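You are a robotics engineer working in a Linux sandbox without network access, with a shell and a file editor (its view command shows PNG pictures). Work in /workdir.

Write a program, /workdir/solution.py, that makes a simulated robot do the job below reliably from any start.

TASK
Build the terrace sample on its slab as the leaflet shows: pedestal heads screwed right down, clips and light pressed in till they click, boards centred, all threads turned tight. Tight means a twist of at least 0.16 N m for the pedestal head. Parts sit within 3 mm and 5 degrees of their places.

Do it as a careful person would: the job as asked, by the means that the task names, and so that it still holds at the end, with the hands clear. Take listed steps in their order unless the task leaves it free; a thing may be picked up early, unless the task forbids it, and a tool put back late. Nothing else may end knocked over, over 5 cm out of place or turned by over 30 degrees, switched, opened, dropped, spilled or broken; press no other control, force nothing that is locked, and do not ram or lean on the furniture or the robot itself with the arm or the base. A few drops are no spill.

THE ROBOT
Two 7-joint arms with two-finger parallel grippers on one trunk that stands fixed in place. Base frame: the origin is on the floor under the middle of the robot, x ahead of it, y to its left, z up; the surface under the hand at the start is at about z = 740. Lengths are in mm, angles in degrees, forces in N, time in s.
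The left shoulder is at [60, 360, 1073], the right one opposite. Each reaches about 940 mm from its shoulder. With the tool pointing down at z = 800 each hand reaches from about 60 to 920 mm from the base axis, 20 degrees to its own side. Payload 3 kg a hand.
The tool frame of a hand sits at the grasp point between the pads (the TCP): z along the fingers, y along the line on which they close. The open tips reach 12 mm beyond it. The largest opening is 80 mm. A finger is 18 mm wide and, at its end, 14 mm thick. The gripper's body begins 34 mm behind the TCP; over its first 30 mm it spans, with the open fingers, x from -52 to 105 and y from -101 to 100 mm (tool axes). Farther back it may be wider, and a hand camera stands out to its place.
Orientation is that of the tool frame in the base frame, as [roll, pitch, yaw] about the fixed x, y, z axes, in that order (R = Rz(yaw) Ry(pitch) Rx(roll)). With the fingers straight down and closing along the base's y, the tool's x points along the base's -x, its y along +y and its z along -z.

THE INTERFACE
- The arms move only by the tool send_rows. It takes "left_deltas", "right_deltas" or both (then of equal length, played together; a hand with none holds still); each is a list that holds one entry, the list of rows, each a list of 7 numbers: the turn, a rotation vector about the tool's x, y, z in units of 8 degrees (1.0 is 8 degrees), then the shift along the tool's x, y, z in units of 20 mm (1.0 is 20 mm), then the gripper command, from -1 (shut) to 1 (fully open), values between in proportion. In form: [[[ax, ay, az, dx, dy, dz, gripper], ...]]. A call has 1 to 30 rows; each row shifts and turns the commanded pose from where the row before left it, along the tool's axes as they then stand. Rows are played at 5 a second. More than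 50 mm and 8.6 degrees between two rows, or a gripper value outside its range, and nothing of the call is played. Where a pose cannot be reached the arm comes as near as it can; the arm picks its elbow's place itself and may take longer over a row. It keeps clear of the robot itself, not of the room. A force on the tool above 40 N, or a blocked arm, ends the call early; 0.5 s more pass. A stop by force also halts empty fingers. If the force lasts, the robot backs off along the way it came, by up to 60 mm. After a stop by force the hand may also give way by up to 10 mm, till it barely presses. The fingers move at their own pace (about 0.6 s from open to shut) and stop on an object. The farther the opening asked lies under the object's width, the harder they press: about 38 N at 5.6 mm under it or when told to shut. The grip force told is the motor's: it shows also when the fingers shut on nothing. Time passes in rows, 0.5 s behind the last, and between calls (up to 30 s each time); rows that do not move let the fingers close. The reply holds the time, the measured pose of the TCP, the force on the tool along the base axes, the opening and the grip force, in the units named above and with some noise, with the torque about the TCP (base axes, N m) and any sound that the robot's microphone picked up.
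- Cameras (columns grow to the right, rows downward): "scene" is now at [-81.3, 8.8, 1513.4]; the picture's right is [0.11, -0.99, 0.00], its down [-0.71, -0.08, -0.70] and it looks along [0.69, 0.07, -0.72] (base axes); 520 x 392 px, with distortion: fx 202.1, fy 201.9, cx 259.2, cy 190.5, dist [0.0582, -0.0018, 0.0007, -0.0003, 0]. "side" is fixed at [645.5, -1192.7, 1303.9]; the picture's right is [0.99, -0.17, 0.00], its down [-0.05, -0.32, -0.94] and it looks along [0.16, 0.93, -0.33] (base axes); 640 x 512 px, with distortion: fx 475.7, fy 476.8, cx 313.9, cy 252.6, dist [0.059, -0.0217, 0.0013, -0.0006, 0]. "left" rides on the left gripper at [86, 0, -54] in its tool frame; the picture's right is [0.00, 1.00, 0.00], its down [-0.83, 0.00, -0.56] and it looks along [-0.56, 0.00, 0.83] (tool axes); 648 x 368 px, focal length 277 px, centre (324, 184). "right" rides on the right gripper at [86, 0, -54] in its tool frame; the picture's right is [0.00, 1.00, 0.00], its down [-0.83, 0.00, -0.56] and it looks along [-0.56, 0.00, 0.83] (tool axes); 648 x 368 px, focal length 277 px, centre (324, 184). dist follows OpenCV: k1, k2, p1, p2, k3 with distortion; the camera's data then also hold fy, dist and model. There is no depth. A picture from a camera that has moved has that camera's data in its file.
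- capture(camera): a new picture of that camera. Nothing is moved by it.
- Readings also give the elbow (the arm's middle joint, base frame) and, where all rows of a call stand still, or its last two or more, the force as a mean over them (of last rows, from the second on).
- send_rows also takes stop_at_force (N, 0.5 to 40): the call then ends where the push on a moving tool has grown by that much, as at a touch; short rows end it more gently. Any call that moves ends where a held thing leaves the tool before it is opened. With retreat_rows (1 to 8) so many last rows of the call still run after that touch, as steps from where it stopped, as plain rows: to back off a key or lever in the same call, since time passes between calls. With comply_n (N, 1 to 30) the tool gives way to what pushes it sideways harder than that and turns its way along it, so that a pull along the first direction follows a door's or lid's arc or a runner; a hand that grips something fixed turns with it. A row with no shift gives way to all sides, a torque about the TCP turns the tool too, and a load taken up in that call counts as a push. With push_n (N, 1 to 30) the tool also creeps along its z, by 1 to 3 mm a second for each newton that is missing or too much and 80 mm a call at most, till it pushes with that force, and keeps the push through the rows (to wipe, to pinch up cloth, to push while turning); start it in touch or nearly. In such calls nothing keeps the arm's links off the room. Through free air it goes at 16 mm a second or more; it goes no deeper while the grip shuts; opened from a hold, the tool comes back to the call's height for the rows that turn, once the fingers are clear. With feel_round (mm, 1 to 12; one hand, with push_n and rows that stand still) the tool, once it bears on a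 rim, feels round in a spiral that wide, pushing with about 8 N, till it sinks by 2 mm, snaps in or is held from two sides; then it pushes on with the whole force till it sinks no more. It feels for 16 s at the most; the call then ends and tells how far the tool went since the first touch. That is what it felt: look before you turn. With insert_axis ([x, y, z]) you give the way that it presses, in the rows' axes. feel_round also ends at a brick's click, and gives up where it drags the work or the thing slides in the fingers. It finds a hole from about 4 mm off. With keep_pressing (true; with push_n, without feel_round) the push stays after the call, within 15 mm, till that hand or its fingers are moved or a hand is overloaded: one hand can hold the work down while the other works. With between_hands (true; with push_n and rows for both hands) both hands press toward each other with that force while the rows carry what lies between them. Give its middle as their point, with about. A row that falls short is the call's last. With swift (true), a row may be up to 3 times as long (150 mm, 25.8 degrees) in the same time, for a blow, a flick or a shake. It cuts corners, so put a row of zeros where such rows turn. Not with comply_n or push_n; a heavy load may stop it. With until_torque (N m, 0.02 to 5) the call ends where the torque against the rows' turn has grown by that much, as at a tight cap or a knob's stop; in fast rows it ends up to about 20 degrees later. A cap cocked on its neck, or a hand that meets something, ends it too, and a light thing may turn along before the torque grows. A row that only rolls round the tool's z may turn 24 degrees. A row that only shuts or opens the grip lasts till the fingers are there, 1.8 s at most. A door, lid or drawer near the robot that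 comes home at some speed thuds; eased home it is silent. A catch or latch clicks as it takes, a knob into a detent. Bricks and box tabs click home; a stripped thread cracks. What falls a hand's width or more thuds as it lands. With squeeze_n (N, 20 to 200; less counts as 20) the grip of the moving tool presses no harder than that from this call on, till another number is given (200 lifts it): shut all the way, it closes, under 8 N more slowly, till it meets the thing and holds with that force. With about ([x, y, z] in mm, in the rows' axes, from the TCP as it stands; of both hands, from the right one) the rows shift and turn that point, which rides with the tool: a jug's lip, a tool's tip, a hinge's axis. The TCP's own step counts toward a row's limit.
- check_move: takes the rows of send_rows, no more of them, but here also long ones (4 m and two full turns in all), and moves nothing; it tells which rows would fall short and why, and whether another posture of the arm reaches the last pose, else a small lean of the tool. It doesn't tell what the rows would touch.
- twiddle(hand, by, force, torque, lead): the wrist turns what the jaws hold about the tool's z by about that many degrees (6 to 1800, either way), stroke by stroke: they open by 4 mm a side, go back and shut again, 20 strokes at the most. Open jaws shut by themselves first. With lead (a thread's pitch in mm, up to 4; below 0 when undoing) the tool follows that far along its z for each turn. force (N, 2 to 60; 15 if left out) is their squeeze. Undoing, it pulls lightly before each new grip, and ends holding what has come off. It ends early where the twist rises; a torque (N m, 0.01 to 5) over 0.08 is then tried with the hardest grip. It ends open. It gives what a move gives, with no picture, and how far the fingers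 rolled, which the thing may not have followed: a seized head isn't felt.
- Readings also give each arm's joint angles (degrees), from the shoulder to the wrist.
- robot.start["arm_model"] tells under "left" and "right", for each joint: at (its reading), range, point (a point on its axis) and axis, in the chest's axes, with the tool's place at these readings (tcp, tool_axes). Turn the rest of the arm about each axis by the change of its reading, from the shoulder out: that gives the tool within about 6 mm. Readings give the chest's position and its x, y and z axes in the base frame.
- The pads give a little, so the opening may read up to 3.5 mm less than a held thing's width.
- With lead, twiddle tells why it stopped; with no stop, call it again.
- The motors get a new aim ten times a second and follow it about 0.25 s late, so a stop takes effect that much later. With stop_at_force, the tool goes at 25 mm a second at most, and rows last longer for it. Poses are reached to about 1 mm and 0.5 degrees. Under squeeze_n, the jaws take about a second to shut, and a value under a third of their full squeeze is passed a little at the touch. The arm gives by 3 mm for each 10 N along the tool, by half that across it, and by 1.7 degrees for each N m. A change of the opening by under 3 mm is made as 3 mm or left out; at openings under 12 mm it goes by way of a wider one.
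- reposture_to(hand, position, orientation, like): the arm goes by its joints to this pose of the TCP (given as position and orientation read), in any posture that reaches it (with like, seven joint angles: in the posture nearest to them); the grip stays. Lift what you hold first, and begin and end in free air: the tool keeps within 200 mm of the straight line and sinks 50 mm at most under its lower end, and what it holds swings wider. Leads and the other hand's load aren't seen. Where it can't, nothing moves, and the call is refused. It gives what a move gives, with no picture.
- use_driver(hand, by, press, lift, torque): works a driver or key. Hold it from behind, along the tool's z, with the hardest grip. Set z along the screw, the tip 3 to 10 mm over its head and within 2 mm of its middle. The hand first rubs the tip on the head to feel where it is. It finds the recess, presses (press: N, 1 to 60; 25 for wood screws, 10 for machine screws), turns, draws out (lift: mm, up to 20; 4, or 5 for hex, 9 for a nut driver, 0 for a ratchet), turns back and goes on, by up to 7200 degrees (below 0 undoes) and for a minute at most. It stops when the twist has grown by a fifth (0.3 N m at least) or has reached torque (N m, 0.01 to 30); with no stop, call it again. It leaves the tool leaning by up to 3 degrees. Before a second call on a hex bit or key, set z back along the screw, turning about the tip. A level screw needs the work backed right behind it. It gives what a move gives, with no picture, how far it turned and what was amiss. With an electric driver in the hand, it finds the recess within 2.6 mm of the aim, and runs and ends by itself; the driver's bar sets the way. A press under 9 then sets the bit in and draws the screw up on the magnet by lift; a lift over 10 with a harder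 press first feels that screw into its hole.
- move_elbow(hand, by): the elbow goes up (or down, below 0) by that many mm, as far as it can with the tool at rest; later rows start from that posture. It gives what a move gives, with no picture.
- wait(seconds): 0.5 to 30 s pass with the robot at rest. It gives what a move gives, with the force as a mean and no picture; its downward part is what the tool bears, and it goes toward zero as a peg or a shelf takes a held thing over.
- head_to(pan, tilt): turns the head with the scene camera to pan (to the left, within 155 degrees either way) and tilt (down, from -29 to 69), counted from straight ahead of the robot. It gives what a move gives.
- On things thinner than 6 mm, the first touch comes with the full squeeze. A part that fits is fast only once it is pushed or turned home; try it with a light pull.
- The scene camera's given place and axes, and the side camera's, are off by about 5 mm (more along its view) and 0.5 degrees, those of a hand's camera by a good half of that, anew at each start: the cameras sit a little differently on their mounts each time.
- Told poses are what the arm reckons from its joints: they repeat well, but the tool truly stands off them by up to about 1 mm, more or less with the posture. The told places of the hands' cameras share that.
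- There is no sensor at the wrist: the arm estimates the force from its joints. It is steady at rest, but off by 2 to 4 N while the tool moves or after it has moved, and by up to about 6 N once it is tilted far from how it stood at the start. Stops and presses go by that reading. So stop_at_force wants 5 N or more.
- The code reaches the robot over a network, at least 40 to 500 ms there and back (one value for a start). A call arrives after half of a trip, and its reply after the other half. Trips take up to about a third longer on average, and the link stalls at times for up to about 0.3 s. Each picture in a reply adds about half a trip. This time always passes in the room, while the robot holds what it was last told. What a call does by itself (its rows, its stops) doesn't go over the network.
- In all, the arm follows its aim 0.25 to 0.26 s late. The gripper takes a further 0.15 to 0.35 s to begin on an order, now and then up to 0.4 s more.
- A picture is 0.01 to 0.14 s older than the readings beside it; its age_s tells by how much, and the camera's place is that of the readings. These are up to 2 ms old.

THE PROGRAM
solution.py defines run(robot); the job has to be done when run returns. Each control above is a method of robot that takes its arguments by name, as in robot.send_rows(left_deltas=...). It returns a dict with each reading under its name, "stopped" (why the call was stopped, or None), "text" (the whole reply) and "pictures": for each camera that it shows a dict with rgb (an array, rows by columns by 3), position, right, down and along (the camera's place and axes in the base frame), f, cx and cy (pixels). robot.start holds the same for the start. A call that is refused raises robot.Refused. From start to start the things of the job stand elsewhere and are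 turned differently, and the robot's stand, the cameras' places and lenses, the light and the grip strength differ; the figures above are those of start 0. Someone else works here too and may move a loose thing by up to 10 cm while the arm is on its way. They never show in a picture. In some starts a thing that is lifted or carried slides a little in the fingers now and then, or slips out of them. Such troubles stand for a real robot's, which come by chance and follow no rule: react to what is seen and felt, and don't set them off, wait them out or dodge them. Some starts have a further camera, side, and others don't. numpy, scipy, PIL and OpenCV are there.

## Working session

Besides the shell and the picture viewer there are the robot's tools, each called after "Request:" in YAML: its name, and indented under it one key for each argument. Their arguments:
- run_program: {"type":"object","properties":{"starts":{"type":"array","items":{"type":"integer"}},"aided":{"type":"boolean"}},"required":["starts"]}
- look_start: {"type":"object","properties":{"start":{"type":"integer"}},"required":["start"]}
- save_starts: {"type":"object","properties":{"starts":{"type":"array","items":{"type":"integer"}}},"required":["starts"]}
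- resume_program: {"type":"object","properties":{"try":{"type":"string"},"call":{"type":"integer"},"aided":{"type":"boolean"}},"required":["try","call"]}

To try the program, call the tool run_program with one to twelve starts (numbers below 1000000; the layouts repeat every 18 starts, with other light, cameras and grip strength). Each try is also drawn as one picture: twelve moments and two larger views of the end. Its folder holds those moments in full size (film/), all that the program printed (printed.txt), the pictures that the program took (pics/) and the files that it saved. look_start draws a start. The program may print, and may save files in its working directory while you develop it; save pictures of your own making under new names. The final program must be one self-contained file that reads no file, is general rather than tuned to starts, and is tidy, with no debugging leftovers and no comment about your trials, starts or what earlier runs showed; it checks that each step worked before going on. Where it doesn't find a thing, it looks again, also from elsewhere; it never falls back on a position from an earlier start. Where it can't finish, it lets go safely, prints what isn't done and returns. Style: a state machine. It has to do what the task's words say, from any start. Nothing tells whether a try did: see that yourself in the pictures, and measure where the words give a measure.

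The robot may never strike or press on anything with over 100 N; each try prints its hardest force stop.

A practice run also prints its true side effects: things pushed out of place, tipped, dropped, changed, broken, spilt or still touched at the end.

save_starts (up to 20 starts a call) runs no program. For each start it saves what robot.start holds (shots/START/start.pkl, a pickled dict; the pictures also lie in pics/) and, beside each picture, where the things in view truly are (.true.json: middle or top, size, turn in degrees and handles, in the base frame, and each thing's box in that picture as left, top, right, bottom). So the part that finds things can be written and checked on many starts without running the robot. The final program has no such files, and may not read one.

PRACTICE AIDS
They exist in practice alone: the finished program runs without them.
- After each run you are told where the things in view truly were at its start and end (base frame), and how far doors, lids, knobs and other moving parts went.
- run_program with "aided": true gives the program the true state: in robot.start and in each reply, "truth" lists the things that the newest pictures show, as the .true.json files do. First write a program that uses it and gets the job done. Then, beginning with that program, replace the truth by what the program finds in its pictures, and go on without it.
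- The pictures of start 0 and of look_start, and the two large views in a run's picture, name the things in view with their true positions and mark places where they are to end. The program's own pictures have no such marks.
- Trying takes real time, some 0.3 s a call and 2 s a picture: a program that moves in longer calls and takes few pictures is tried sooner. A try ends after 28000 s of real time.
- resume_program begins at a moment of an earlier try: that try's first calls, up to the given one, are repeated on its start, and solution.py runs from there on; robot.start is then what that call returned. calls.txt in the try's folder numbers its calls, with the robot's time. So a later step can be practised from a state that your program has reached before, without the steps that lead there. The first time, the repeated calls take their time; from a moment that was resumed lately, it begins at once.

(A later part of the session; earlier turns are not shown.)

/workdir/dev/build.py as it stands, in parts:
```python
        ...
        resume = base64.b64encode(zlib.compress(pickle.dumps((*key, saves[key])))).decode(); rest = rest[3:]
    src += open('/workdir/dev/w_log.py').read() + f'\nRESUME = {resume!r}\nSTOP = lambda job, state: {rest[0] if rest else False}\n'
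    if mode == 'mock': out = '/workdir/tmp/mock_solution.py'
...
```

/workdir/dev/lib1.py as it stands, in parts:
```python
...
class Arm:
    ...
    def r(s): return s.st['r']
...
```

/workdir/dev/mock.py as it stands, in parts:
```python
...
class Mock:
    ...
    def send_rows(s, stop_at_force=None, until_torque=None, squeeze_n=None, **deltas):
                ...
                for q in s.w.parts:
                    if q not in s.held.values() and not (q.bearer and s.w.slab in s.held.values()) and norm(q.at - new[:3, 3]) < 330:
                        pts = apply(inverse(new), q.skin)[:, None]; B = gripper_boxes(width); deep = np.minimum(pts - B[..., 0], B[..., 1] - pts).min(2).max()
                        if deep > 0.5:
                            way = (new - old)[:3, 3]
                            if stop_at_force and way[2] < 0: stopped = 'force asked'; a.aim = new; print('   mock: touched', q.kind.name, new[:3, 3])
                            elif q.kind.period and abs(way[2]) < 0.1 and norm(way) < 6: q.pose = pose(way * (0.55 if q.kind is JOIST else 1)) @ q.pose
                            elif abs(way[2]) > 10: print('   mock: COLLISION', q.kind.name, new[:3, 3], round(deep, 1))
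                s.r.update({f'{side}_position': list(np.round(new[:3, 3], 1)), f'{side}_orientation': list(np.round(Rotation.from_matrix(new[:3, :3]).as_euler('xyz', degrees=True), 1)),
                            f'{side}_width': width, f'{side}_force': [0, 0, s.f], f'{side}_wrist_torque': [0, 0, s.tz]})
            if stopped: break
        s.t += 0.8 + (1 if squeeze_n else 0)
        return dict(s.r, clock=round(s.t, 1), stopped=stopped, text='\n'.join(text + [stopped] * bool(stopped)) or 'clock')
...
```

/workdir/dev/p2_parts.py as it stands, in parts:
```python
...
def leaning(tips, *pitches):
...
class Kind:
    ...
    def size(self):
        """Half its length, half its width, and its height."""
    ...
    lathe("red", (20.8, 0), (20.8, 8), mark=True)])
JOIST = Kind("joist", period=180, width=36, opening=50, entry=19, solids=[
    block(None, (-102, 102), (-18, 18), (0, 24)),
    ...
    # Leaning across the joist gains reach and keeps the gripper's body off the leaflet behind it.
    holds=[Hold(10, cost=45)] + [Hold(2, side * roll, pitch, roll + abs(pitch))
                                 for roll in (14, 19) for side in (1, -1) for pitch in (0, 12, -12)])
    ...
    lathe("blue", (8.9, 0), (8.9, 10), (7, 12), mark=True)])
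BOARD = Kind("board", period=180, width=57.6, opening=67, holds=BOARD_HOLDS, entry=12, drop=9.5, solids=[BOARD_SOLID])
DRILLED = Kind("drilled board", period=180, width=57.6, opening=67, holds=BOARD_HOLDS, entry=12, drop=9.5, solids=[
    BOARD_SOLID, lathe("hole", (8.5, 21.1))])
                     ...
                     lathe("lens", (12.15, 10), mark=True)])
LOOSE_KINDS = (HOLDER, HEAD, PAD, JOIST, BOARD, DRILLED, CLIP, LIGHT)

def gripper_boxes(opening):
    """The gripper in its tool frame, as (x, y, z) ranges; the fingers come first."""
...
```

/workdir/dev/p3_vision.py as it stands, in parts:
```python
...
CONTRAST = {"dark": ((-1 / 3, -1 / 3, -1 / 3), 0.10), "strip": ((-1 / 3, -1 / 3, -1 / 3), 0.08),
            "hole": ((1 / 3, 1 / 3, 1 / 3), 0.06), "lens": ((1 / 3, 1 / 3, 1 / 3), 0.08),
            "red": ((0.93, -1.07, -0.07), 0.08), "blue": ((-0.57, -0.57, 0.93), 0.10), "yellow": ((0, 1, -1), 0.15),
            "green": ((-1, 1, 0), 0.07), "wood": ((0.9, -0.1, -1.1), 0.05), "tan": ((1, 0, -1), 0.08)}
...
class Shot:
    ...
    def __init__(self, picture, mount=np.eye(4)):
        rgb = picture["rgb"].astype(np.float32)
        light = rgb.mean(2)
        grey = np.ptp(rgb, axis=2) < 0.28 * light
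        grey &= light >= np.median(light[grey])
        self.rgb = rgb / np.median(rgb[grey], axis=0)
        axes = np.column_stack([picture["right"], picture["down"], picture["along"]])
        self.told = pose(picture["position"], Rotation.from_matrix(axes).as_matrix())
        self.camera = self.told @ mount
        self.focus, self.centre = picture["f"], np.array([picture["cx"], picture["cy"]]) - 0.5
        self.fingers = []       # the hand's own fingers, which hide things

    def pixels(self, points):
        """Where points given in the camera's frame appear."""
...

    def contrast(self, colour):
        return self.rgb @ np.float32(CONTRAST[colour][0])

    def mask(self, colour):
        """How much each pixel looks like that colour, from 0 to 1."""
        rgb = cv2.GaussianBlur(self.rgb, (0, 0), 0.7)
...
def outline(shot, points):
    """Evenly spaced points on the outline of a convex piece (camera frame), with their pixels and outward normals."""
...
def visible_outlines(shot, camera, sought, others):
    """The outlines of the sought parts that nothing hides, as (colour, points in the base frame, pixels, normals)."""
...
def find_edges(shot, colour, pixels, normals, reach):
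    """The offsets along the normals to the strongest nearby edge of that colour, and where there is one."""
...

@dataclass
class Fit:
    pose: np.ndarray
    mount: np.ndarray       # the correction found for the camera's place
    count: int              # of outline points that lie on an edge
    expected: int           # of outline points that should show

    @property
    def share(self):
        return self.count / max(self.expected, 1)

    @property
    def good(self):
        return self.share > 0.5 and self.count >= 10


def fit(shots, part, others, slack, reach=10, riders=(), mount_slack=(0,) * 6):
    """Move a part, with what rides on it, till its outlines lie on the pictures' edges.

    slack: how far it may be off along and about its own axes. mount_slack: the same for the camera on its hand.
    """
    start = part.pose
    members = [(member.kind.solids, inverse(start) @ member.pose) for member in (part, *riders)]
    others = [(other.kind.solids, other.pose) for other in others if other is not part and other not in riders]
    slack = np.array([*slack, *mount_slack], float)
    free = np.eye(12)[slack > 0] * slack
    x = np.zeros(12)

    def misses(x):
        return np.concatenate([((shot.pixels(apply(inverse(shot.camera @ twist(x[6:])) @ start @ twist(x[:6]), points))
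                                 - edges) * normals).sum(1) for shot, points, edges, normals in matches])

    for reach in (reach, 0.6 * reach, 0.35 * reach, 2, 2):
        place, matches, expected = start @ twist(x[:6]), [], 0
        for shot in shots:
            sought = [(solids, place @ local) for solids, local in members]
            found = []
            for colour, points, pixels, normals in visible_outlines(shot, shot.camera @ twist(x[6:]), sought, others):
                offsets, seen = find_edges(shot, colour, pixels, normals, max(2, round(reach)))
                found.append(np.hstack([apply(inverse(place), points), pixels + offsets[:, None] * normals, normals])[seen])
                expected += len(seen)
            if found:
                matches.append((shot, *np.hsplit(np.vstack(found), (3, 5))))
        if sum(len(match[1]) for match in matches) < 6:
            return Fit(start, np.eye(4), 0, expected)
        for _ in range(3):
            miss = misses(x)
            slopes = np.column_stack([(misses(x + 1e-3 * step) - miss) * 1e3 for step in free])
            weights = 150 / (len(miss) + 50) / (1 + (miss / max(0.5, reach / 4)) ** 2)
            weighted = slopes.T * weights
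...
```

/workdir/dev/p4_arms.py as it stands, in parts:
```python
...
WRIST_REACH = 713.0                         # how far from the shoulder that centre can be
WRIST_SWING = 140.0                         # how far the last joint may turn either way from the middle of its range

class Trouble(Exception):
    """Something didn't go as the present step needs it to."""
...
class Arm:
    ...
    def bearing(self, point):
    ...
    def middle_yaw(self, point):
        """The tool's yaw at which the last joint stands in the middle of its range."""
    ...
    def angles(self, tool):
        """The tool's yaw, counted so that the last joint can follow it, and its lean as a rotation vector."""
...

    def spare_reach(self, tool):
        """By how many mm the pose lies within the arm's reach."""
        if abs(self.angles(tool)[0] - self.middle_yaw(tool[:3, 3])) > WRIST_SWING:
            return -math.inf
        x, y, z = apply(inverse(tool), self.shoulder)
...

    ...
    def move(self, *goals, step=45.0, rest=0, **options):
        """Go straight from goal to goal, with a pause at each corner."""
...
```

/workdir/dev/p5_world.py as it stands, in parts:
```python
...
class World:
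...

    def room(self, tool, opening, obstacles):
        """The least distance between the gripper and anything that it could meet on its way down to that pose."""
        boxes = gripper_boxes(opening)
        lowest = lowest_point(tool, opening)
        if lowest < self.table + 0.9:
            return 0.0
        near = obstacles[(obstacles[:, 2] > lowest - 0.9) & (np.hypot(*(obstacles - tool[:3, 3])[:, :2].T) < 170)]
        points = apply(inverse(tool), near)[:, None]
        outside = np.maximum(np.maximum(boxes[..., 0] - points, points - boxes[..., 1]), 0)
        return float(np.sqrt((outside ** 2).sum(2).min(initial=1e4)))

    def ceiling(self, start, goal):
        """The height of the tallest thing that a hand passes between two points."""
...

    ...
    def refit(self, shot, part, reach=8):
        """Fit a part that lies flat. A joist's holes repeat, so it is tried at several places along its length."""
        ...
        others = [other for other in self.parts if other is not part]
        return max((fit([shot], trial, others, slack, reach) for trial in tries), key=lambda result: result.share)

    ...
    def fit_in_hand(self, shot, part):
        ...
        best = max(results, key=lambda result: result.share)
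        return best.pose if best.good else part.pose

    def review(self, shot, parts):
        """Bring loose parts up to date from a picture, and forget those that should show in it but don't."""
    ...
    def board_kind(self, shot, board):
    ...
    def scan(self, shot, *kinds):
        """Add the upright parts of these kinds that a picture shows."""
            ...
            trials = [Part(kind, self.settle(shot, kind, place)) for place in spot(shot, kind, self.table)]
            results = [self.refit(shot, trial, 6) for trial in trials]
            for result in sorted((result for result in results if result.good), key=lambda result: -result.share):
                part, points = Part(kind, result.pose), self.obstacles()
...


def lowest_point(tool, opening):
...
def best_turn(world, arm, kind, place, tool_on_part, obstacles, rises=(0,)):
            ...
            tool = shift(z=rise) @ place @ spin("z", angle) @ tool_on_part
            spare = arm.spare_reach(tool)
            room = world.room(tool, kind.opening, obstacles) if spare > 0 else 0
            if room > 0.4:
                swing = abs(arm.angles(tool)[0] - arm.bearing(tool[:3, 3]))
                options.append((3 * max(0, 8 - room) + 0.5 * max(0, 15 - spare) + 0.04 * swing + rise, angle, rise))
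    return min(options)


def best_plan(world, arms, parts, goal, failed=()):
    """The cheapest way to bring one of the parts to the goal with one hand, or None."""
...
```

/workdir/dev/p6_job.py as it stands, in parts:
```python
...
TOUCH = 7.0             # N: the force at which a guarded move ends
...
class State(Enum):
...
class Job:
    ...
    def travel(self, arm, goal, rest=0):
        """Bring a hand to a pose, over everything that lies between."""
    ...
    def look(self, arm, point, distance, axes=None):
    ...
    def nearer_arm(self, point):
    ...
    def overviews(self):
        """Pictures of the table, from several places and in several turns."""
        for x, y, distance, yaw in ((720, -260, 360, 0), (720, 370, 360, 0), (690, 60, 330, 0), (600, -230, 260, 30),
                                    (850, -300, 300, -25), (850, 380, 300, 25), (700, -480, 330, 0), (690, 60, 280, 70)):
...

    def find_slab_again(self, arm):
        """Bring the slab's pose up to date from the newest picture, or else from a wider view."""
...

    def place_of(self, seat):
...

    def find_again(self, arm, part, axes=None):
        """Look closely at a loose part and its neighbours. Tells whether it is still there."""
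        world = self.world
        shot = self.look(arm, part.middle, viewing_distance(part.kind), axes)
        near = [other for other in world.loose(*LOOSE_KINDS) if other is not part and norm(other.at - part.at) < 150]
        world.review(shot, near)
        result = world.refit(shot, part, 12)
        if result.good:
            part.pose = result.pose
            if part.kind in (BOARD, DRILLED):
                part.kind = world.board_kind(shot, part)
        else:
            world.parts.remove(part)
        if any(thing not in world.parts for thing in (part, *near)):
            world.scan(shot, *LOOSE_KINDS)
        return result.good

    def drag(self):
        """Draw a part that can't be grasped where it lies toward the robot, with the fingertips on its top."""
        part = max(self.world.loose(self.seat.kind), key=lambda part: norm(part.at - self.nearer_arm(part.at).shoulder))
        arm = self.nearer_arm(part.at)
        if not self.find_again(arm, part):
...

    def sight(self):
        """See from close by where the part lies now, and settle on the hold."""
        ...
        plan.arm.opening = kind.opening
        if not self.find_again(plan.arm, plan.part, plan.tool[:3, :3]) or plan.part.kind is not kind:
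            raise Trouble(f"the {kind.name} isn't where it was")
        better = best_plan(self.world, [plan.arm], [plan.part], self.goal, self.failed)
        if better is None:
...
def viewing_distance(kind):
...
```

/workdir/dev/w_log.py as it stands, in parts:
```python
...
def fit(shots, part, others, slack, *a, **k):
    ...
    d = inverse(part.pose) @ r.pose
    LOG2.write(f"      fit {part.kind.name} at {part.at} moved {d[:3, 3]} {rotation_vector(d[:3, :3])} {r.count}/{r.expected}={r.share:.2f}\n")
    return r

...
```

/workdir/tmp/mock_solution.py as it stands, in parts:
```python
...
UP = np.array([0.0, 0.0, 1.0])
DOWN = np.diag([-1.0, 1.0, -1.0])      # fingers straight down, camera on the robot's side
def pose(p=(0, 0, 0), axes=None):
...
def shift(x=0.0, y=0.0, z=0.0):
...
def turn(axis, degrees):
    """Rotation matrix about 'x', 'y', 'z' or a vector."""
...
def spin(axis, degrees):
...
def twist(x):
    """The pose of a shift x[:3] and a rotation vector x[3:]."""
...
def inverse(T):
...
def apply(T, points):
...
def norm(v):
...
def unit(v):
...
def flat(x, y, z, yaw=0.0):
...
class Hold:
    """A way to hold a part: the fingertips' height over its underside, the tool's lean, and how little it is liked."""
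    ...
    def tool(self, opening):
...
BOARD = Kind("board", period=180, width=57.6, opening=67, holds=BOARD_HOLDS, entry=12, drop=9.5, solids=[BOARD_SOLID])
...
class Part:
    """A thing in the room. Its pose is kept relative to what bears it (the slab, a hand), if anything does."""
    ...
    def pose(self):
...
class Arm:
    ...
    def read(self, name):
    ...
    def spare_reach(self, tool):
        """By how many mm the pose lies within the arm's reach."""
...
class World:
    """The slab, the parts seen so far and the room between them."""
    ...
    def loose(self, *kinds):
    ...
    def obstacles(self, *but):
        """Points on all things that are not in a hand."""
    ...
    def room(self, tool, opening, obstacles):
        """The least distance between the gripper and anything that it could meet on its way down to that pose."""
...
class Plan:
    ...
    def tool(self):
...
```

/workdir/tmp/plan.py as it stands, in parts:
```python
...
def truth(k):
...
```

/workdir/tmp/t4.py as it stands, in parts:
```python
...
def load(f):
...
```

View /workdir/tmp/v.png

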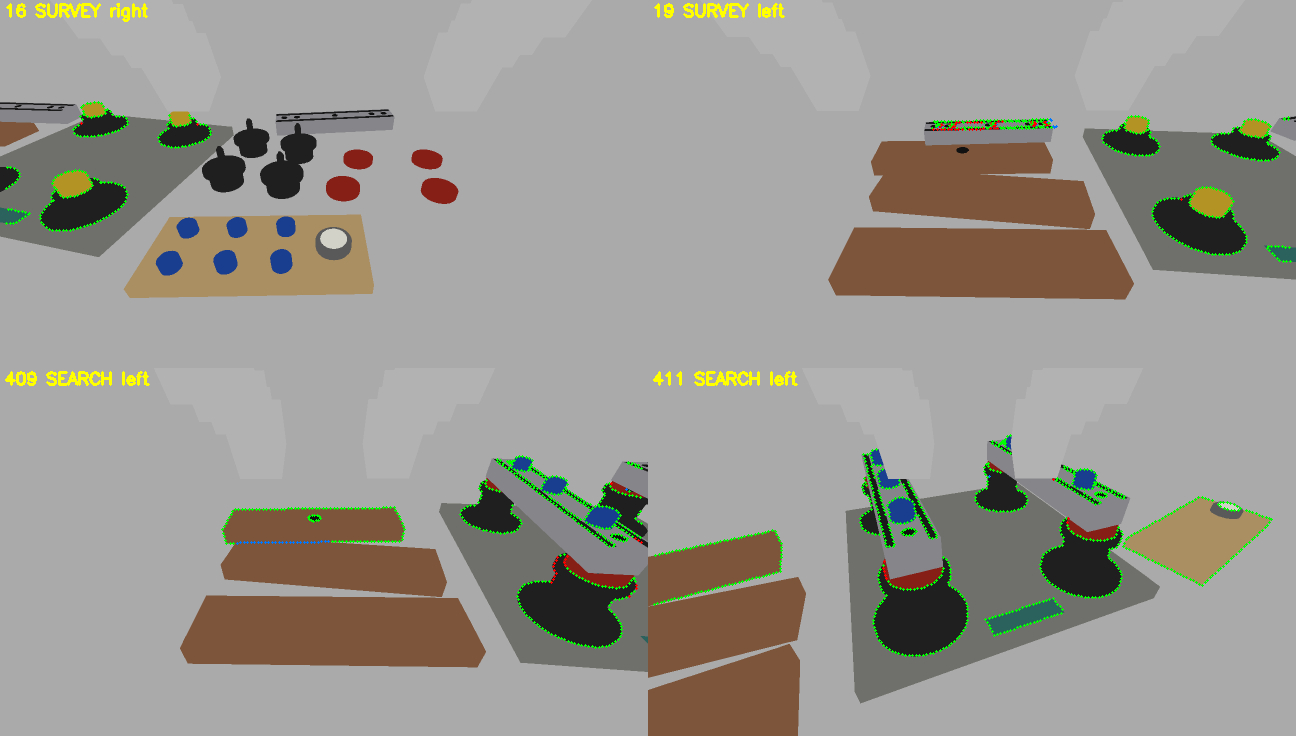

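```bash
cd /workdir; python3 - <<'EOF'
p='dev/p3_vision.py'; s=open(p).read()
a=s.index('@dataclass\nclass Fit')
s=s[:a]+'''@dataclass
class Fit:
    pose: np.ndarray
    mount: np.ndarray           # the correction found for the camera's place
    expected: int               # how many outline points should show
    count: int = 0              # how many of them lie on an edge
    lengthwise: float = 0.0     # the share on an edge among those that fix the part along its length

    @property
    def share(self):
        return self.count / max(self.expected, 1)

    @property
    def score(self):
        return self.share + self.lengthwise

    @property
    def good(self):
        return self.share > 0.5 and self.lengthwise > 0.35 and self.count >= 10


def fit(shots, part, others, slack, reach=10, riders=(), mount_slack=(0,) * 6):
    """Move a part, with what rides on it, till its outlines lie on the pictures' edges.

    slack: how far it may be off along and about its own axes. mount_slack: the same for the camera on its hand.
    """
    start = part.pose
    members = [(member.kind.solids, inverse(start) @ member.pose) for member in (part, *riders)]
    others = [(other.kind.solids, other.pose) for other in others if other is not part and other not in riders]
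    slack = np.array([*slack, *mount_slack], float)
    free = np.eye(12)[slack > 0] * slack
    x = np.zeros(12)

    def misses(x):
        """How far each outline point lies from its edge, along the normal and along the outline."""
        gaps = np.vstack([shot.pixels(apply(inverse(shot.camera @ twist(x[6:])) @ start @ twist(x[:6]), points)) - edges
                          for shot, points, edges in matches])
        return (gaps * normals).sum(1), (gaps * normals[:, ::-1] * (-1, 1)).sum(1)

    for reach in (reach, 0.6 * reach, 0.35 * reach, 2, 2):
        place, matches, normals, seen = start @ twist(x[:6]), [], [], []
        sought = [(solids, place @ local) for solids, local in members]
        for shot in shots:
            for colour, points, pixels, outward in visible_outlines(shot, shot.camera @ twist(x[6:]), sought, others):
                offsets, found = find_edges(shot, colour, pixels, outward, max(2, round(reach)))
                matches.append((shot, apply(inverse(place), points), pixels + (offsets * found)[:, None] * outward))
                normals.extend(outward)
                seen.extend(found)
        normals, seen = np.array(normals), np.array(seen)
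        if seen.sum() < 6:
            return Fit(start, np.eye(4), len(seen))
        for _ in range(2):
            miss = misses(x)[0]
            slopes = np.column_stack([(misses(x + 1e-3 * step)[0] - miss) * 1e3 for step in free])
            weighted = slopes.T * seen * 150 / (seen.sum() + 50) / (1 + (miss / max(0.5, reach / 4)) ** 2)
            pull = x[slack > 0] / slack[slack > 0]
            x = x - np.linalg.solve(weighted @ slopes + np.eye(len(free)), weighted @ miss + pull) @ free
    on_edge = seen & (abs(misses(x)[0]) < 1.2)
    across, along = np.subtract(misses(x + np.eye(12)[0]), misses(x)) ** 2
    fixing = across / (across + along + 1e-9) > 0.3
    return Fit(start @ twist(x[:6]), twist(x[6:]), len(seen), int(on_edge.sum()), (on_edge & fixing).sum() / max(fixing.sum(), 4))
'''
# one entry per shot keeps the sums fast
s=s.replace('''        for shot in shots:
            for colour, points, pixels, outward in visible_outlines(shot, shot.camera @ twist(x[6:]), sought, others):
                offsets, found = find_edges(shot, colour, pixels, outward, max(2, round(reach)))
                matches.append((shot, apply(inverse(place), points), pixels + (offsets * found)[:, None] * outward))
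                normals.extend(outward)
                seen.extend(found)
        normals, seen = np.array(normals), np.array(seen)
''','''        for shot in shots:
            points, edges, outward, found = match_outlines(shot, shot.camera @ twist(x[6:]), sought, others, reach)
            matches.append((shot, apply(inverse(place), points), edges))
            normals.append(outward)
            seen.append(found)
        normals, seen = np.vstack(normals), np.concatenate(seen)
''')
s=s.replace('''@dataclass
class Fit''','''def match_outlines(shot, camera, sought, others, reach):
    """The visible outline points, the edge pixels found for them, their normals, and which of them have an edge."""
    rows = [np.zeros((0, 8))]
    for colour, points, pixels, normals in visible_outlines(shot, camera, sought, others):
        offsets, seen = find_edges(shot, colour, pixels, normals, max(2, round(reach)))
        rows.append(np.column_stack([points, pixels + (offsets * seen)[:, None] * normals, normals, seen]))
    points, edges, normals, seen = np.hsplit(np.vstack(rows), (3, 5, 7))
    return points, edges, normals, seen[:, 0] > 0


@dataclass
class Fit''')
s=s.replace('''    def contrast(self, colour):
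        return self.rgb @ np.float32(CONTRAST[colour][0])
''','''    def contrast(self, colour):
        if colour not in self.contrasts:
            self.contrasts[colour] = self.rgb @ np.float32(CONTRAST[colour][0])
        return self.contrasts[colour]
''').replace('''        self.fingers = []       # the hand's own fingers, which hide things
''','''        self.fingers = []       # the hand's own fingers, which hide things
        self.contrasts = {}
''')
open(p,'w').write(s)
p='dev/p5_world.py'; s=open(p).read()
s=s.replace("key=lambda result: result.share","key=lambda result: result.score").replace("key=lambda result: -result.share","key=lambda result: -result.score")
s=s.replace("return best.pose if best.good else part.pose","return best.pose if best.share > 0.5 else part.pose")
s=s.replace("self.refit(shot, trial, 6)","self.refit(shot, trial, 10 if kind is BOARD else 6)")
open(p,'w').write(s)
p='dev/p6_job.py'; s=open(p).read()
a=s.index("        for x, y, distance, yaw in ((720"); b=s.index("    def find_slab_again")
s=s[:a]+'''        for x, y, distance, yaw in ((730, -270, 370, 90), (730, 370, 370, -90), (690, 40, 330, 30), (600, -230, 250, 0),
                                    (840, -290, 280, 60), (840, 380, 280, -60), (690, -470, 330, 0), (690, 90, 300, -100)):
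            point = np.array([x, y, self.world.table])
            yield self.look(self.nearer_arm(point), point, distance, turn("z", yaw) @ DOWN)

'''+s[b:]
open(p,'w').write(s)
p='dev/w_log.py'; s=open(p).read()
s=s.replace("={r.share:.2f}\\n","={r.share:.2f} L{r.lengthwise:.2f}\\n")
open(p,'w').write(s)
p='dev/mock.py'; s=open(p).read()
s=s.replace("list(np.round(new[:3, 3], 1))","np.round(new[:3, 3], 1).tolist()").replace("list(np.round(Rotation.from_matrix(new[:3, :3]).as_euler('xyz', degrees=True), 1))","np.round(Rotation.from_matrix(new[:3, :3]).as_euler('xyz', degrees=True), 1).tolist()")
open(p,'w').write(s)
EOF
python3 dev/build.py mock; export OMP_NUM_THREADS=1 OPENBLAS_NUM_THREADS=1; time (python3 dev/mock.py 0 4 13 > tmp/a.txt 2>&1 & python3 dev/mock.py 5 6 8 > tmp/b.txt 2>&1; wait); cat tmp/a.txt tmp/b.txt | cut -c1-160; grep -h "mock:" tmp/mock{0,4,5,6,8,13}/log.txt | sort | uniq -c | sort -rn | head -20
```

```text
/workdir/tmp/mock_solution.py 1485 lines
layout 0
153 log lines; last: [424] t768 PARK>DONE cpu0.1
SIGHT: the left camera can't get a view of [589. 362. 751.]
SIGHT: the left camera can't get a view of [589. 362. 751.]
SIGHT: the left camera can't get a view of [589. 362. 751.]
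SIGHT: the left camera can't get a view of [589. 362. 751.]
SIGHT: the left camera can't get a view of [589. 362. 751.]
SIGHT: the left camera can't get a view of [589. 362. 751.]
SIGHT: the left camera can't get a view of [589. 362. 751.]
Not done: board, drilled board, light
layout 4
151 log lines; last: [503] t917 PARK>DONE cpu0.0

layout 13
149 log lines; last: [485] t872 PARK>DONE cpu0.0

layout 5
92 log lines; last: [279] t539 PARK>DONE cpu0.0
DRAG: the joist is out of reach
DRAG: the joist is out of reach
DRAG: the joist is out of reach
DRAG: the joist is out of reach
DRAG: the joist is out of reach
DRAG: the joist is out of reach
DRAG: the joist is out of reach
Not done: joist, clip, clip, clip, clip, clip, clip, board, board, drilled board, light
layout 6
151 log lines; last: [424] t779 PARK>DONE cpu0.1
SIGHT: the left camera can't get a view of [572. 361. 751.]
SIGHT: the left camera can't get a view of [572. 361. 751.]
SIGHT: the left camera can't get a view of [572. 361. 751.]
SIGHT: the left camera can't get a view of [572. 361. 751.]
SIGHT: the left camera can't get a view of [572. 361. 751.]
SIGHT: the left camera can't get a view of [572. 361. 751.]
SIGHT: the left camera can't get a view of [572. 361. 751.]
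Not done: board, drilled board, light
layout 8
157 log lines; last: [441] t801 PARK>DONE cpu0.1
SIGHT: the left camera can't get a view of [680. 365. 751.]
SIGHT: the left camera can't get a view of [680. 365. 751.]
SIGHT: the left camera can't get a view of [680. 365. 751.]
SIGHT: the left camera can't get a view of [680. 365. 751.]
SIGHT: the left camera can't get a view of [680. 365. 751.]
SIGHT: the left camera can't get a view of [680. 365. 751.]
SIGHT: the left camera can't get a view of [680. 365. 751.]
Not done: board, drilled board, light
      2    mock: touched board [663.7  68.7 868.4]
      1    mock: touched joist [ 934.8 -216.9  775. ]
      1    mock: touched joist [ 916.2 -222.2  775. ]
      1    mock: touched drilled board [882.1 374.  784.6]
      1    mock: touched board [700.9 401.7 771.8]
      1    mock: fell drilled board 6.9
      1    mock: fell drilled board 6.5
      1    mock: COLLISION board [666.  404.1 772.8] 0.9
real	2m41.614s
user	5m4.095s
sys	0m1.814s
```

```bash
cd /workdir; for k in 13 4; do grep -E "joist|board|DRAG|mock" tmp/mock$k/log.txt | grep -E "CHOOSE>|DRAG|mock|SURVEY" | cut -c1-700; done; grep -B3 -A3 "mock: COLL" tmp/mock*/log.txt | cut -c1-220
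```

```text
[14] t33 SURVEY>DRAW_SLAB cpu7.3 | slab [734.  69. 740.] err [ 0. -0. -0.] dyaw -0.0 tilt 0.0/0 slab[734  68 739] holder[ 599 -214  740] head[ 693 -219  740] head[ 788 -139  740] head[ 717 -144  740] head[ 784 -213  740] pad[ 711 -291  739] pad[ 656 -384  740] pad[ 777 -355  740] pad[ 775 -283  739] joist[ 877 -266  739] clip[ 620 -238  751] clip[ 621 -190  751] clip[ 578 -237  751] clip[ 579 -189  751] clip[ 622 -143  751] clip[ 580 -141  751] light[ 598 -284  751] joist[878 373 739] board[709 402 740] drilled board[803 363 740] board[595 398 740]
[241] t479 CHOOSE>SIGHT cpu0.0 seat8 right joist [ 876.7 -267.   740.1] Hold(tips=2, roll=14, pitch=0, cost=14) turn 0 cost 19 
[256] t506 CHOOSE>DRAG cpu0.0
   mock: touched drilled board [882.1 374.  784.6]
[256] t525 DRAG>CHOOSE cpu6.5 | slab [664.4  68.7 739.6] err [ 0.4 -0.3 -0.4] dyaw -0.1 tilt 0.0/0
[266] t525 CHOOSE>SIGHT cpu0.0 seat9 left joist [858.6 373.8 740. ] Hold(tips=2, roll=-14, pitch=0, cost=14) turn 180 cost 29 
[400] t717 CHOOSE>SIGHT cpu0.0 seat16 left board [595.1 398.  740.1] Hold(tips=8, roll=0.0, pitch=0.0, cost=0.0) turn 0 cost 6 
[416] t744 CHOOSE>DRAG cpu0.0
   mock: touched board [700.9 401.7 771.8]
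   mock: COLLISION board [666.  404.1 772.8] 0.9
[416] t762 DRAG>CHOOSE cpu0.8 | slab [664.1  68.9 740.3] err [ 0.1 -0.1  0.3] dyaw -0.0 tilt 0.0/0
[425] t762 CHOOSE>SIGHT cpu0.0 seat17 left board [662.2 404.5 740.2] Hold(tips=8, roll=0.0, pitch=0.0, cost=0.0) turn 0 cost 5 
[440] t789 CHOOSE>SIGHT cpu0.0 seat18 left drilled board [768.6 362.5 740.1] Hold(tips=13, roll=0.0, pitch=0.0, cost=3) turn 0 cost 18 
   mock: touched board [663.7  68.7 868.4]
   mock: touched board [663.7  68.7 868.4]
   mock: fell drilled board 6.5
[14] t32 SURVEY>DRAW_SLAB cpu7.4 | slab [740.  82. 740.] err [ 0. -0. -0.] dyaw 0.0 tilt 0.0/0 slab[740  81 739] holder[ 596 -225  740] head[ 788 -222  740] head[ 787 -137  739] head[ 703 -221  740] head[ 702 -141  740] pad[ 668 -392  740] pad[ 590 -384  740] pad[ 779 -289  739] pad[ 721 -292  739] joist[ 931 -217  739] clip[ 618 -248  751] clip[ 615 -200  751] clip[ 612 -152  751] clip[ 577 -250  751] clip[ 574 -202  751] clip[ 571 -154  751] light[ 600 -295  751] joist[857 349 739] board[685 388 740] drilled board[770 369 740] board[584 406 740]
[256] t506 CHOOSE>SIGHT cpu0.0 seat8 left joist [857. 349. 740.] Hold(tips=2, roll=-14, pitch=0, cost=14) turn 0 cost 31 
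[272] t536 CHOOSE>DRAG cpu0.0
   mock: touched joist [ 934.8 -216.9  775. ]
[272] t555 DRAG>CHOOSE cpu0.5 | slab [670.1  82.1 740.1] err [0.1 0.1 0.1] dyaw -0.0 tilt 0.0/0
[282] t555 CHOOSE>DRAG cpu0.0
   mock: touched joist [ 916.2 -222.2  775. ]
[282] t570 DRAG>CHOOSE cpu0.4 | slab [670.1  82.1 740.1] err [0.1 0.1 0.1] dyaw -0.0 tilt 0.0/0
[291] t570 CHOOSE>SIGHT cpu0.0 seat9 right joist [ 893.8 -228.7  740.1] Hold(tips=2, roll=19, pitch=0, cost=19) turn 0 cost 27 
[428] t775 CHOOSE>SIGHT cpu0.0 seat16 left board [584.1 406.1 740.1] Hold(tips=8, roll=0.0, pitch=0.0, cost=0.0) turn 0 cost 6 
[444] t805 CHOOSE>SIGHT cpu0.0 seat17 left board [685.8 387.9 740.2] Hold(tips=13, roll=0.0, pitch=0.0, cost=3) turn 180 cost 12 
[459] t834 CHOOSE>SIGHT cpu0.0 seat18 left drilled board [769.8 369.9 740.3] Hold(tips=13, roll=0.0, pitch=0.0, cost=3) turn 180 cost 19 
   mock: fell drilled board 6.9
tmp/mock13/log.txt-[414] t744 CHECK>CHOOSE cpu0.4 board [729.8  75.9 836.8] err [-0.   0.2  0.5] dyaw -0.0 tilt 0.0/0 | slab [664.1  68.9 740.3] err [ 0.1 -0.1  0.3] dyaw -0.0 tilt 0.0/0
tmp/mock13/log.txt-[416] t744 CHOOSE>DRAG cpu0.0
tmp/mock13/log.txt-   mock: touched board [700.9 401.7 771.8]
tmp/mock13/log.txt:   mock: COLLISION board [666.  404.1 772.8] 0.9
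tmp/mock13/log.txt-[416] t762 DRAG>CHOOSE cpu0.8 | slab [664.1  68.9 740.3] err [ 0.1 -0.1  0.3] dyaw -0.0 tilt 0.0/0
tmp/mock13/log.txt-[425] t762 CHOOSE>SIGHT cpu0.0 seat17 left board [662.2 404.5 740.2] Hold(tips=8, roll=0.0, pitch=0.0, cost=0.0) turn 0 cost 5 
tmp/mock13/log.txt-[425] t765 SIGHT>GRASP cpu0.3 board [662.4 404.4 740.3] err [-0.  -0.1  0.4] dyaw 0.0 tilt 0.0/0
```

```bash
cd /workdir; cat > tmp/t6.py <<'EOF'
exec(open('/workdir/dev/replay.py').read()); sys.path.insert(0,'tmp')
from plan import truth
class L: reading=pickle.load(open('shots/0/start.pkl','rb'))
arms=[Arm(L,s) for s in('left','right')]
K = {'pedestal slab': SLAB, 'reeded teak board': BOARD, 'drilled teak board': DRILLED, 'aluminium joist': JOIST}
for k in range(18):
    w=World(); w.parts=[Part(K[t['name']], flat(*t['centre'][:2], 740, t['yaw'] + (90 if K[t['name']] in (SLAB, JOIST) else 0))) for t in truth(k) if t['name'] in K]
    out=[]
    for j in sorted(w.loose(JOIST),key=lambda p:-p.at[1]):
        arm=arms[j.at[1]<0]; o=w.obstacles(j); r=[]
        for roll in(10,14,19,22):
            best=max(((arm.spare_reach(T:=j.pose@spin('z',a)@Hold(2,s*roll).tool(50)),w.room(T,50,o),w.room(j.pose@spin('z',a)@Hold(2,s*roll).tool(45),45,o)) for a in(0,180) for s in(1,-1)))
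            r.append('%3.0f'%best[0]+('/%.0f/%.0f'%(min(best[1],20),min(best[2],20)) if arm.side=='left' else ''))
        out.append(f'{arm.side[0]} {np.int32(j.at[:2])} '+' '.join(r))
    for j in w.loose(JOIST): w.parts.remove(j)
    for b in sorted(w.loose(BOARD,DRILLED),key=lambda p:p.at[0]):
        out.append('%.0f'%min(20,w.room(b.pose@BOARD_HOLDS[0].tool(67),67,w.obstacles(b)))); w.parts.remove(b)
    print(k,' | '.join(out))
EOF
python3 tmp/t6.py
```

```text
Traceback (most recent call last):
  File "/workdir/tmp/t6.py", line 10, in <module>
    arm=arms[j.at[1]<0]; o=w.obstacles(j); r=[]
        ~~~~^^^^^^^^^^^
TypeError: list indices must be integers or slices, not numpy.bool
```

```bash
cd /workdir; sed -i 's/arms\[j.at\[1\]<0\]/arms[int(j.at[1]<0)]/' tmp/t6.py; python3 tmp/t6.py
```

```text
0 l [851 347]  34/1/3  46/0/2  60/0/2  67/0/0 | r [ 894 -253] -15  -3  11  18 | 12 | 10 | 20
1 l [852 325]  33/1/1  45/0/0  58/0/0  65/0/0 | r [ 895 -266] -16  -4   8  16 | 6 | 13 | 20
2 l [855 420]  28/5/6  40/3/4  53/2/3  61/0/0 | r [ 855 -225]  19  30  44  51 | 7 | 10 | 20
3 l [868 398]  17/15/15  29/10/10  42/4/3  50/0/0 | r [ 893 -237] -16  -4  10  17 | 10 | 13 | 20
4 l [857 349]  28/5/6  40/4/5  54/2/3  61/0/0 | r [ 931 -218] -56 -44 -30 -23 | 18 | 6 | 20
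5 l [941 368] -61/20/20 -51/20/20 -40/20/20 -33/20/20 | r [ 855 -242]  22  34  47  54 | 1 | 20 | 20
6 l [851 410]  33/5/7  45/4/6  58/3/3  65/0/0 | r [ 891 -260] -14  -3  10  16 | 8 | 16 | 20
7 l [861 417]  21/15/15  33/11/10  46/4/3  53/0/0 | r [ 864 -240]  13  24  38  45 | 16 | 6 | 20
8 l [860 387]  25/15/15  37/10/10  51/4/3  58/0/0 | r [ 891 -251] -17  -7   5  11 | 15 | 4 | 20
9 l [842 392]  43/1/1  55/0/1  68/0/0  75/0/0 | r [ 876 -261]   4  16  29  37 | 12 | 20 | 20
10 l [903 398] -20/16/16  -9/11/10   3/5/4  10/3/2 | r [ 863 -245]  14  26  39  46 | 10 | 12 | 20
11 l [852 416]  31/6/8  42/5/7  56/3/3  63/0/0 | r [ 855 -253]  23  35  49  56 | 12 | 18 | 20
12 l [837 334]  48/1/1  60/0/0  73/0/0  80/0/0 | r [ 898 -222] -23 -11   3  10 | 9 | 6 | 20
13 l [878 374]   8/0/1  20/0/0  33/0/0  41/0/0 | r [ 877 -267]   3  15  29  36 | 20 | 15 | 20
14 l [837 334]  48/0/1  60/0/0  73/0/0  80/0/0 | r [ 887 -251] -10   2  15  22 | 0 | 20 | 20
15 l [865 399]  20/7/9  32/6/8  45/4/3  52/0/0 | r [ 884 -267]  -3   9  22  30 | 12 | 15 | 20
16 l [864 411]  20/15/15  32/11/10  46/4/3  53/0/0 | r [ 850 -255]  28  40  53  61 | 11 | 1 | 20
17 l [861 377]  25/9/11  36/8/10  50/4/3  57/0/0 | r [ 859 -211]  12  23  37  44 | 10 | 10 | 20
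```

```bash
cd /workdir; python3 - <<'EOF'
p='dev/p2_parts.py'; s=open(p).read()
s=s.replace('width=36, opening=50','width=36, opening=46').replace('opening=67','opening=63.5')
s=s.replace('Hold(2, side * roll, pitch','Hold(3, side * roll, pitch')
s=s.replace('''LOOSE_KINDS =''','''TOUCH_POINT = Kind("touch point", period=0, solids=[], holds=leaning(2, 0, 15, 25, 35))
LOOSE_KINDS =''')
open(p,'w').write(s)
p='dev/p5_world.py'; s=open(p).read()
a=s.index("    def room(self"); b=s.index("    def ceiling")
s=s[:a]+'''    def room(self, tool, opening, obstacles):
        """The least distance between the gripper and anything that it could meet on its way down to that pose."""
        boxes = gripper_boxes(opening)
        lowest = lowest_point(tool, opening)
        if lowest < self.table + 0.9:
            return -math.inf
        near = obstacles[(obstacles[:, 2] > lowest - 0.9) & (np.hypot(*(obstacles - tool[:3, 3])[:, :2].T) < 170)]
        points = apply(inverse(tool), near)[:, None]
        outside = np.maximum(boxes[..., 0] - points, points - boxes[..., 1])
        return float((np.linalg.norm(np.maximum(outside, 0), axis=2) + np.minimum(outside.max(2), 0)).min(initial=100))

'''+s[b:]
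s=s.replace('''            spare = arm.spare_reach(tool)
            room = world.room(tool, kind.opening, obstacles) if spare > 0 else 0
            if room > 0.4:
                swing = abs(arm.angles(tool)[0] - arm.bearing(tool[:3, 3]))
                options.append((3 * max(0, 8 - room) + 0.5 * max(0, 15 - spare) + 0.04 * swing + rise, angle, rise))
''','''            spare, swing = arm.spare_reach(tool), arm.swing(tool)
            room = world.room(tool, kind.opening, obstacles) if spare > 0 and abs(swing) < WRIST_SWING - 12 else -1
            if room > -1:
                cost = 3 * max(0, 8 - room) + 0.5 * max(0, 15 - spare) + 0.04 * abs(swing - 25 * arm.sign) + rise
                options.append((cost, angle, rise))
''')
open(p,'w').write(s)
p='dev/p4_arms.py'; s=open(p).read()
s=s.replace('''    def spare_reach(self, tool):
        """By how many mm the pose lies within the arm's reach."""
        if abs(self.angles(tool)[0] - self.middle_yaw(tool[:3, 3])) > WRIST_SWING:
''','''    def swing(self, tool):
        return self.angles(tool)[0] - self.middle_yaw(tool[:3, 3])

    def spare_reach(self, tool):
        """By how many mm the pose lies within the arm's reach."""
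        if abs(self.swing(tool)) > WRIST_SWING:
''')
s=s.replace("WRIST_SWING = 140.0","WRIST_SWING = 145.0")
open(p,'w').write(s)
p='dev/p6_job.py'; s=open(p).read()
a=s.index("    def drag(self)"); b=s.index("    def sight(self)")
s=s[:a]+'''    def way_out(self, arm, part):
        """Where to shift a part so that it can be grasped: the first way that is enough, or else toward the arm."""
        place = part.pose
        ways = [-turn("z", arm.bearing(part.at) + angle)[:, 0] for angle in (0, 180, 45, -45, 135, -135, 90, -90)]
        for way in ways:
            part.pose = pose(10 * way) @ place
            plan = best_plan(self.world, self.arms, [part], self.place_of(self.seat))
            part.pose = place
            if plan:
                return 22 * way
        return 34 * ways[0]

    def drag(self):
        """Shift a part that can't be grasped where it lies, with the shut fingertips on its top."""
        world = self.world
        part = min(world.loose(self.seat.kind), key=lambda part: norm(part.at - self.nearer_arm(part.at).shoulder))
        arm = self.nearer_arm(part.at)
        self.find_again(arm, part)
        before, way = part.at, self.way_out(arm, part)
        top = pose(before - 6 * unit(way) + part.kind.size[2] * UP)
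        plan = best_plan(world, [arm], [Part(TOUCH_POINT, top)], pose(way) @ top)
        if plan is None:
            raise Trouble(f"the {part.kind.name} is out of reach")
        arm.opening = 0
        self.travel(arm, shift(z=13) @ plan.tool)
        if arm.move(shift(z=-10) @ plan.tool, step=2, stop_at_force=TOUCH):
            arm.move(shift(z=-9) @ arm.aim, pose(way - 9 * UP) @ arm.aim, step=4)
        arm.move(shift(z=30) @ arm.aim, step=10)
        part.pose = pose(way / 2) @ part.pose
        self.find_again(arm, part)
        if norm(part.at - before) < 4:
            raise Trouble(f"the {part.kind.name} didn't follow the fingers")
        return State.CHOOSE

'''+s[b:]
a=s.index("    def find_again(self"); b=s.index("    def way_out")
s=s[:a]+'''    def find_again(self, arm, part, axes=None):
        """Look closely at a loose part and its neighbours."""
        world, kind = self.world, part.kind
        if axes is None and kind.period:
            axes = min((part.pose[:3, :3] @ turn("z", angle) @ DOWN for angle in kind.turns),
                       key=lambda axes: abs(arm.swing(pose(part.at, axes))))
        shot = self.look(arm, part.middle, viewing_distance(kind), axes)
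        near = [other for other in world.loose(*LOOSE_KINDS) if other is not part and norm(other.at - part.at) < 150]
        world.review(shot, near)
        result = world.refit(shot, part, 12)
        part.pose = result.pose
        if not result.good:
            world.parts.remove(part)
        elif kind in (BOARD, DRILLED):
            part.kind = world.board_kind(shot, part)
        if any(thing not in world.parts for thing in (part, *near)):
            world.scan(shot, *LOOSE_KINDS)
        if not result.good or part.kind is not kind:
            raise Trouble(f"the {kind.name} isn't where it was")

'''+s[b:]
s=s.replace('''        if not self.find_again(plan.arm, plan.part, plan.tool[:3, :3]) or plan.part.kind is not kind:
            raise Trouble(f"the {kind.name} isn't where it was")
''','''        self.find_again(plan.arm, plan.part, plan.tool[:3, :3])
''')
open(p,'w').write(s)
EOF
python3 dev/build.py mock; export OMP_NUM_THREADS=1 OPENBLAS_NUM_THREADS=1; time (python3 dev/mock.py 0 13 14 > tmp/a.txt 2>&1 & python3 dev/mock.py 5 4 12 > tmp/b.txt 2>&1; wait); cat tmp/a.txt tmp/b.txt | cut -c1-160; grep "mock:" tmp/mock{0,4,5,12,14,13}/log.txt | uniq -c | head -20; grep -E "DRAG>" tmp/mock{0,4,5,12,14,13}/log.txt | cut -c1-60
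```

```text
/workdir/tmp/mock_solution.py 1501 lines
layout 0
149 log lines; last: [477] t848 PARK>DONE cpu0.1

layout 13
142 log lines; last: [465] t832 PARK>DONE cpu0.1

layout 14
149 log lines; last: [484] t878 PARK>DONE cpu0.0

layout 5
92 log lines; last: [273] t532 PARK>DONE cpu0.1
DRAG: the joist is out of reach
DRAG: the joist is out of reach
DRAG: the joist is out of reach
DRAG: the joist is out of reach
DRAG: the joist is out of reach
DRAG: the joist is out of reach
DRAG: the joist is out of reach
Not done: joist, clip, clip, clip, clip, clip, clip, board, board, drilled board, light
layout 4
97 log lines; last: [295] t573 PARK>DONE cpu0.0
DRAG: the joist is out of reach
DRAG: the joist is out of reach
DRAG: the joist is out of reach
DRAG: the joist is out of reach
DRAG: the joist is out of reach
DRAG: the joist is out of reach
DRAG: the joist is out of reach
Not done: joist, clip, clip, clip, clip, clip, clip, board, board, drilled board, light
layout 12
145 log lines; last: [486] t878 PARK>DONE cpu0.1

      2 tmp/mock0/log.txt:   mock: touched board [689.5  59.7 868.3]
      1 tmp/mock0/log.txt:   mock: fell drilled board 6.7
      1 tmp/mock12/log.txt:   mock: fell drilled board 6.8
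      2 tmp/mock14/log.txt:   mock: touched board [686.9  53.8 868. ]
      1 tmp/mock14/log.txt:   mock: fell drilled board 6.4
      2 tmp/mock13/log.txt:   mock: touched board [663.4  69.2 868.6]
      1 tmp/mock13/log.txt:   mock: fell drilled board 6.7
tmp/mock4/log.txt:[272] t545 DRAG>RECOVER cpu0.3 | slab [670
tmp/mock4/log.txt:[276] t549 DRAG>RECOVER cpu0.2 | slab [670
tmp/mock4/log.txt:[279] t552 DRAG>RECOVER cpu0.2 | slab [670
tmp/mock4/log.txt:[282] t555 DRAG>RECOVER cpu0.2 | slab [670
tmp/mock4/log.txt:[285] t558 DRAG>RECOVER cpu0.2 | slab [670
tmp/mock4/log.txt:[288] t561 DRAG>RECOVER cpu0.2 | slab [670
tmp/mock4/log.txt:[291] t565 DRAG>GIVE_UP cpu0.2 | slab [670
tmp/mock5/log.txt:[256] t514 DRAG>RECOVER cpu0.4 | slab [678
tmp/mock5/log.txt:[259] t515 DRAG>RECOVER cpu0.2 | slab [678
tmp/mock5/log.txt:[261] t517 DRAG>RECOVER cpu0.2 | slab [678
tmp/mock5/log.txt:[263] t518 DRAG>RECOVER cpu0.2 | slab [678
tmp/mock5/log.txt:[265] t520 DRAG>RECOVER cpu0.2 | slab [678
tmp/mock5/log.txt:[267] t521 DRAG>RECOVER cpu0.3 | slab [678
tmp/mock5/log.txt:[269] t522 DRAG>GIVE_UP cpu0.2 | slab [678
real	3m27.748s
user	6m3.301s
sys	0m1.741s
```

```bash
cd /workdir; cat > tmp/t7.py <<'EOF'
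exec(open('/workdir/dev/replay.py').read())
class L: reading=pickle.load(open('shots/0/start.pkl','rb'))
arms=[Arm(L,s) for s in('left','right')]
for arm,p in((arms[0],(947,368,764)),(arms[1],(937,-217,764))):
    print([(l,round(arm.spare_reach(flat(*p,arm.bearing(np.array(p)))@Hold(2,0,-l).tool(0)))) for l in(25,35,45,55,65)])
EOF
python3 tmp/t7.py
```

```text
[(25, -18), (35, 0), (45, 8), (55, 8), (65, -2)]
[(25, -19), (35, -2), (45, 7), (55, 6), (65, -4)]
```

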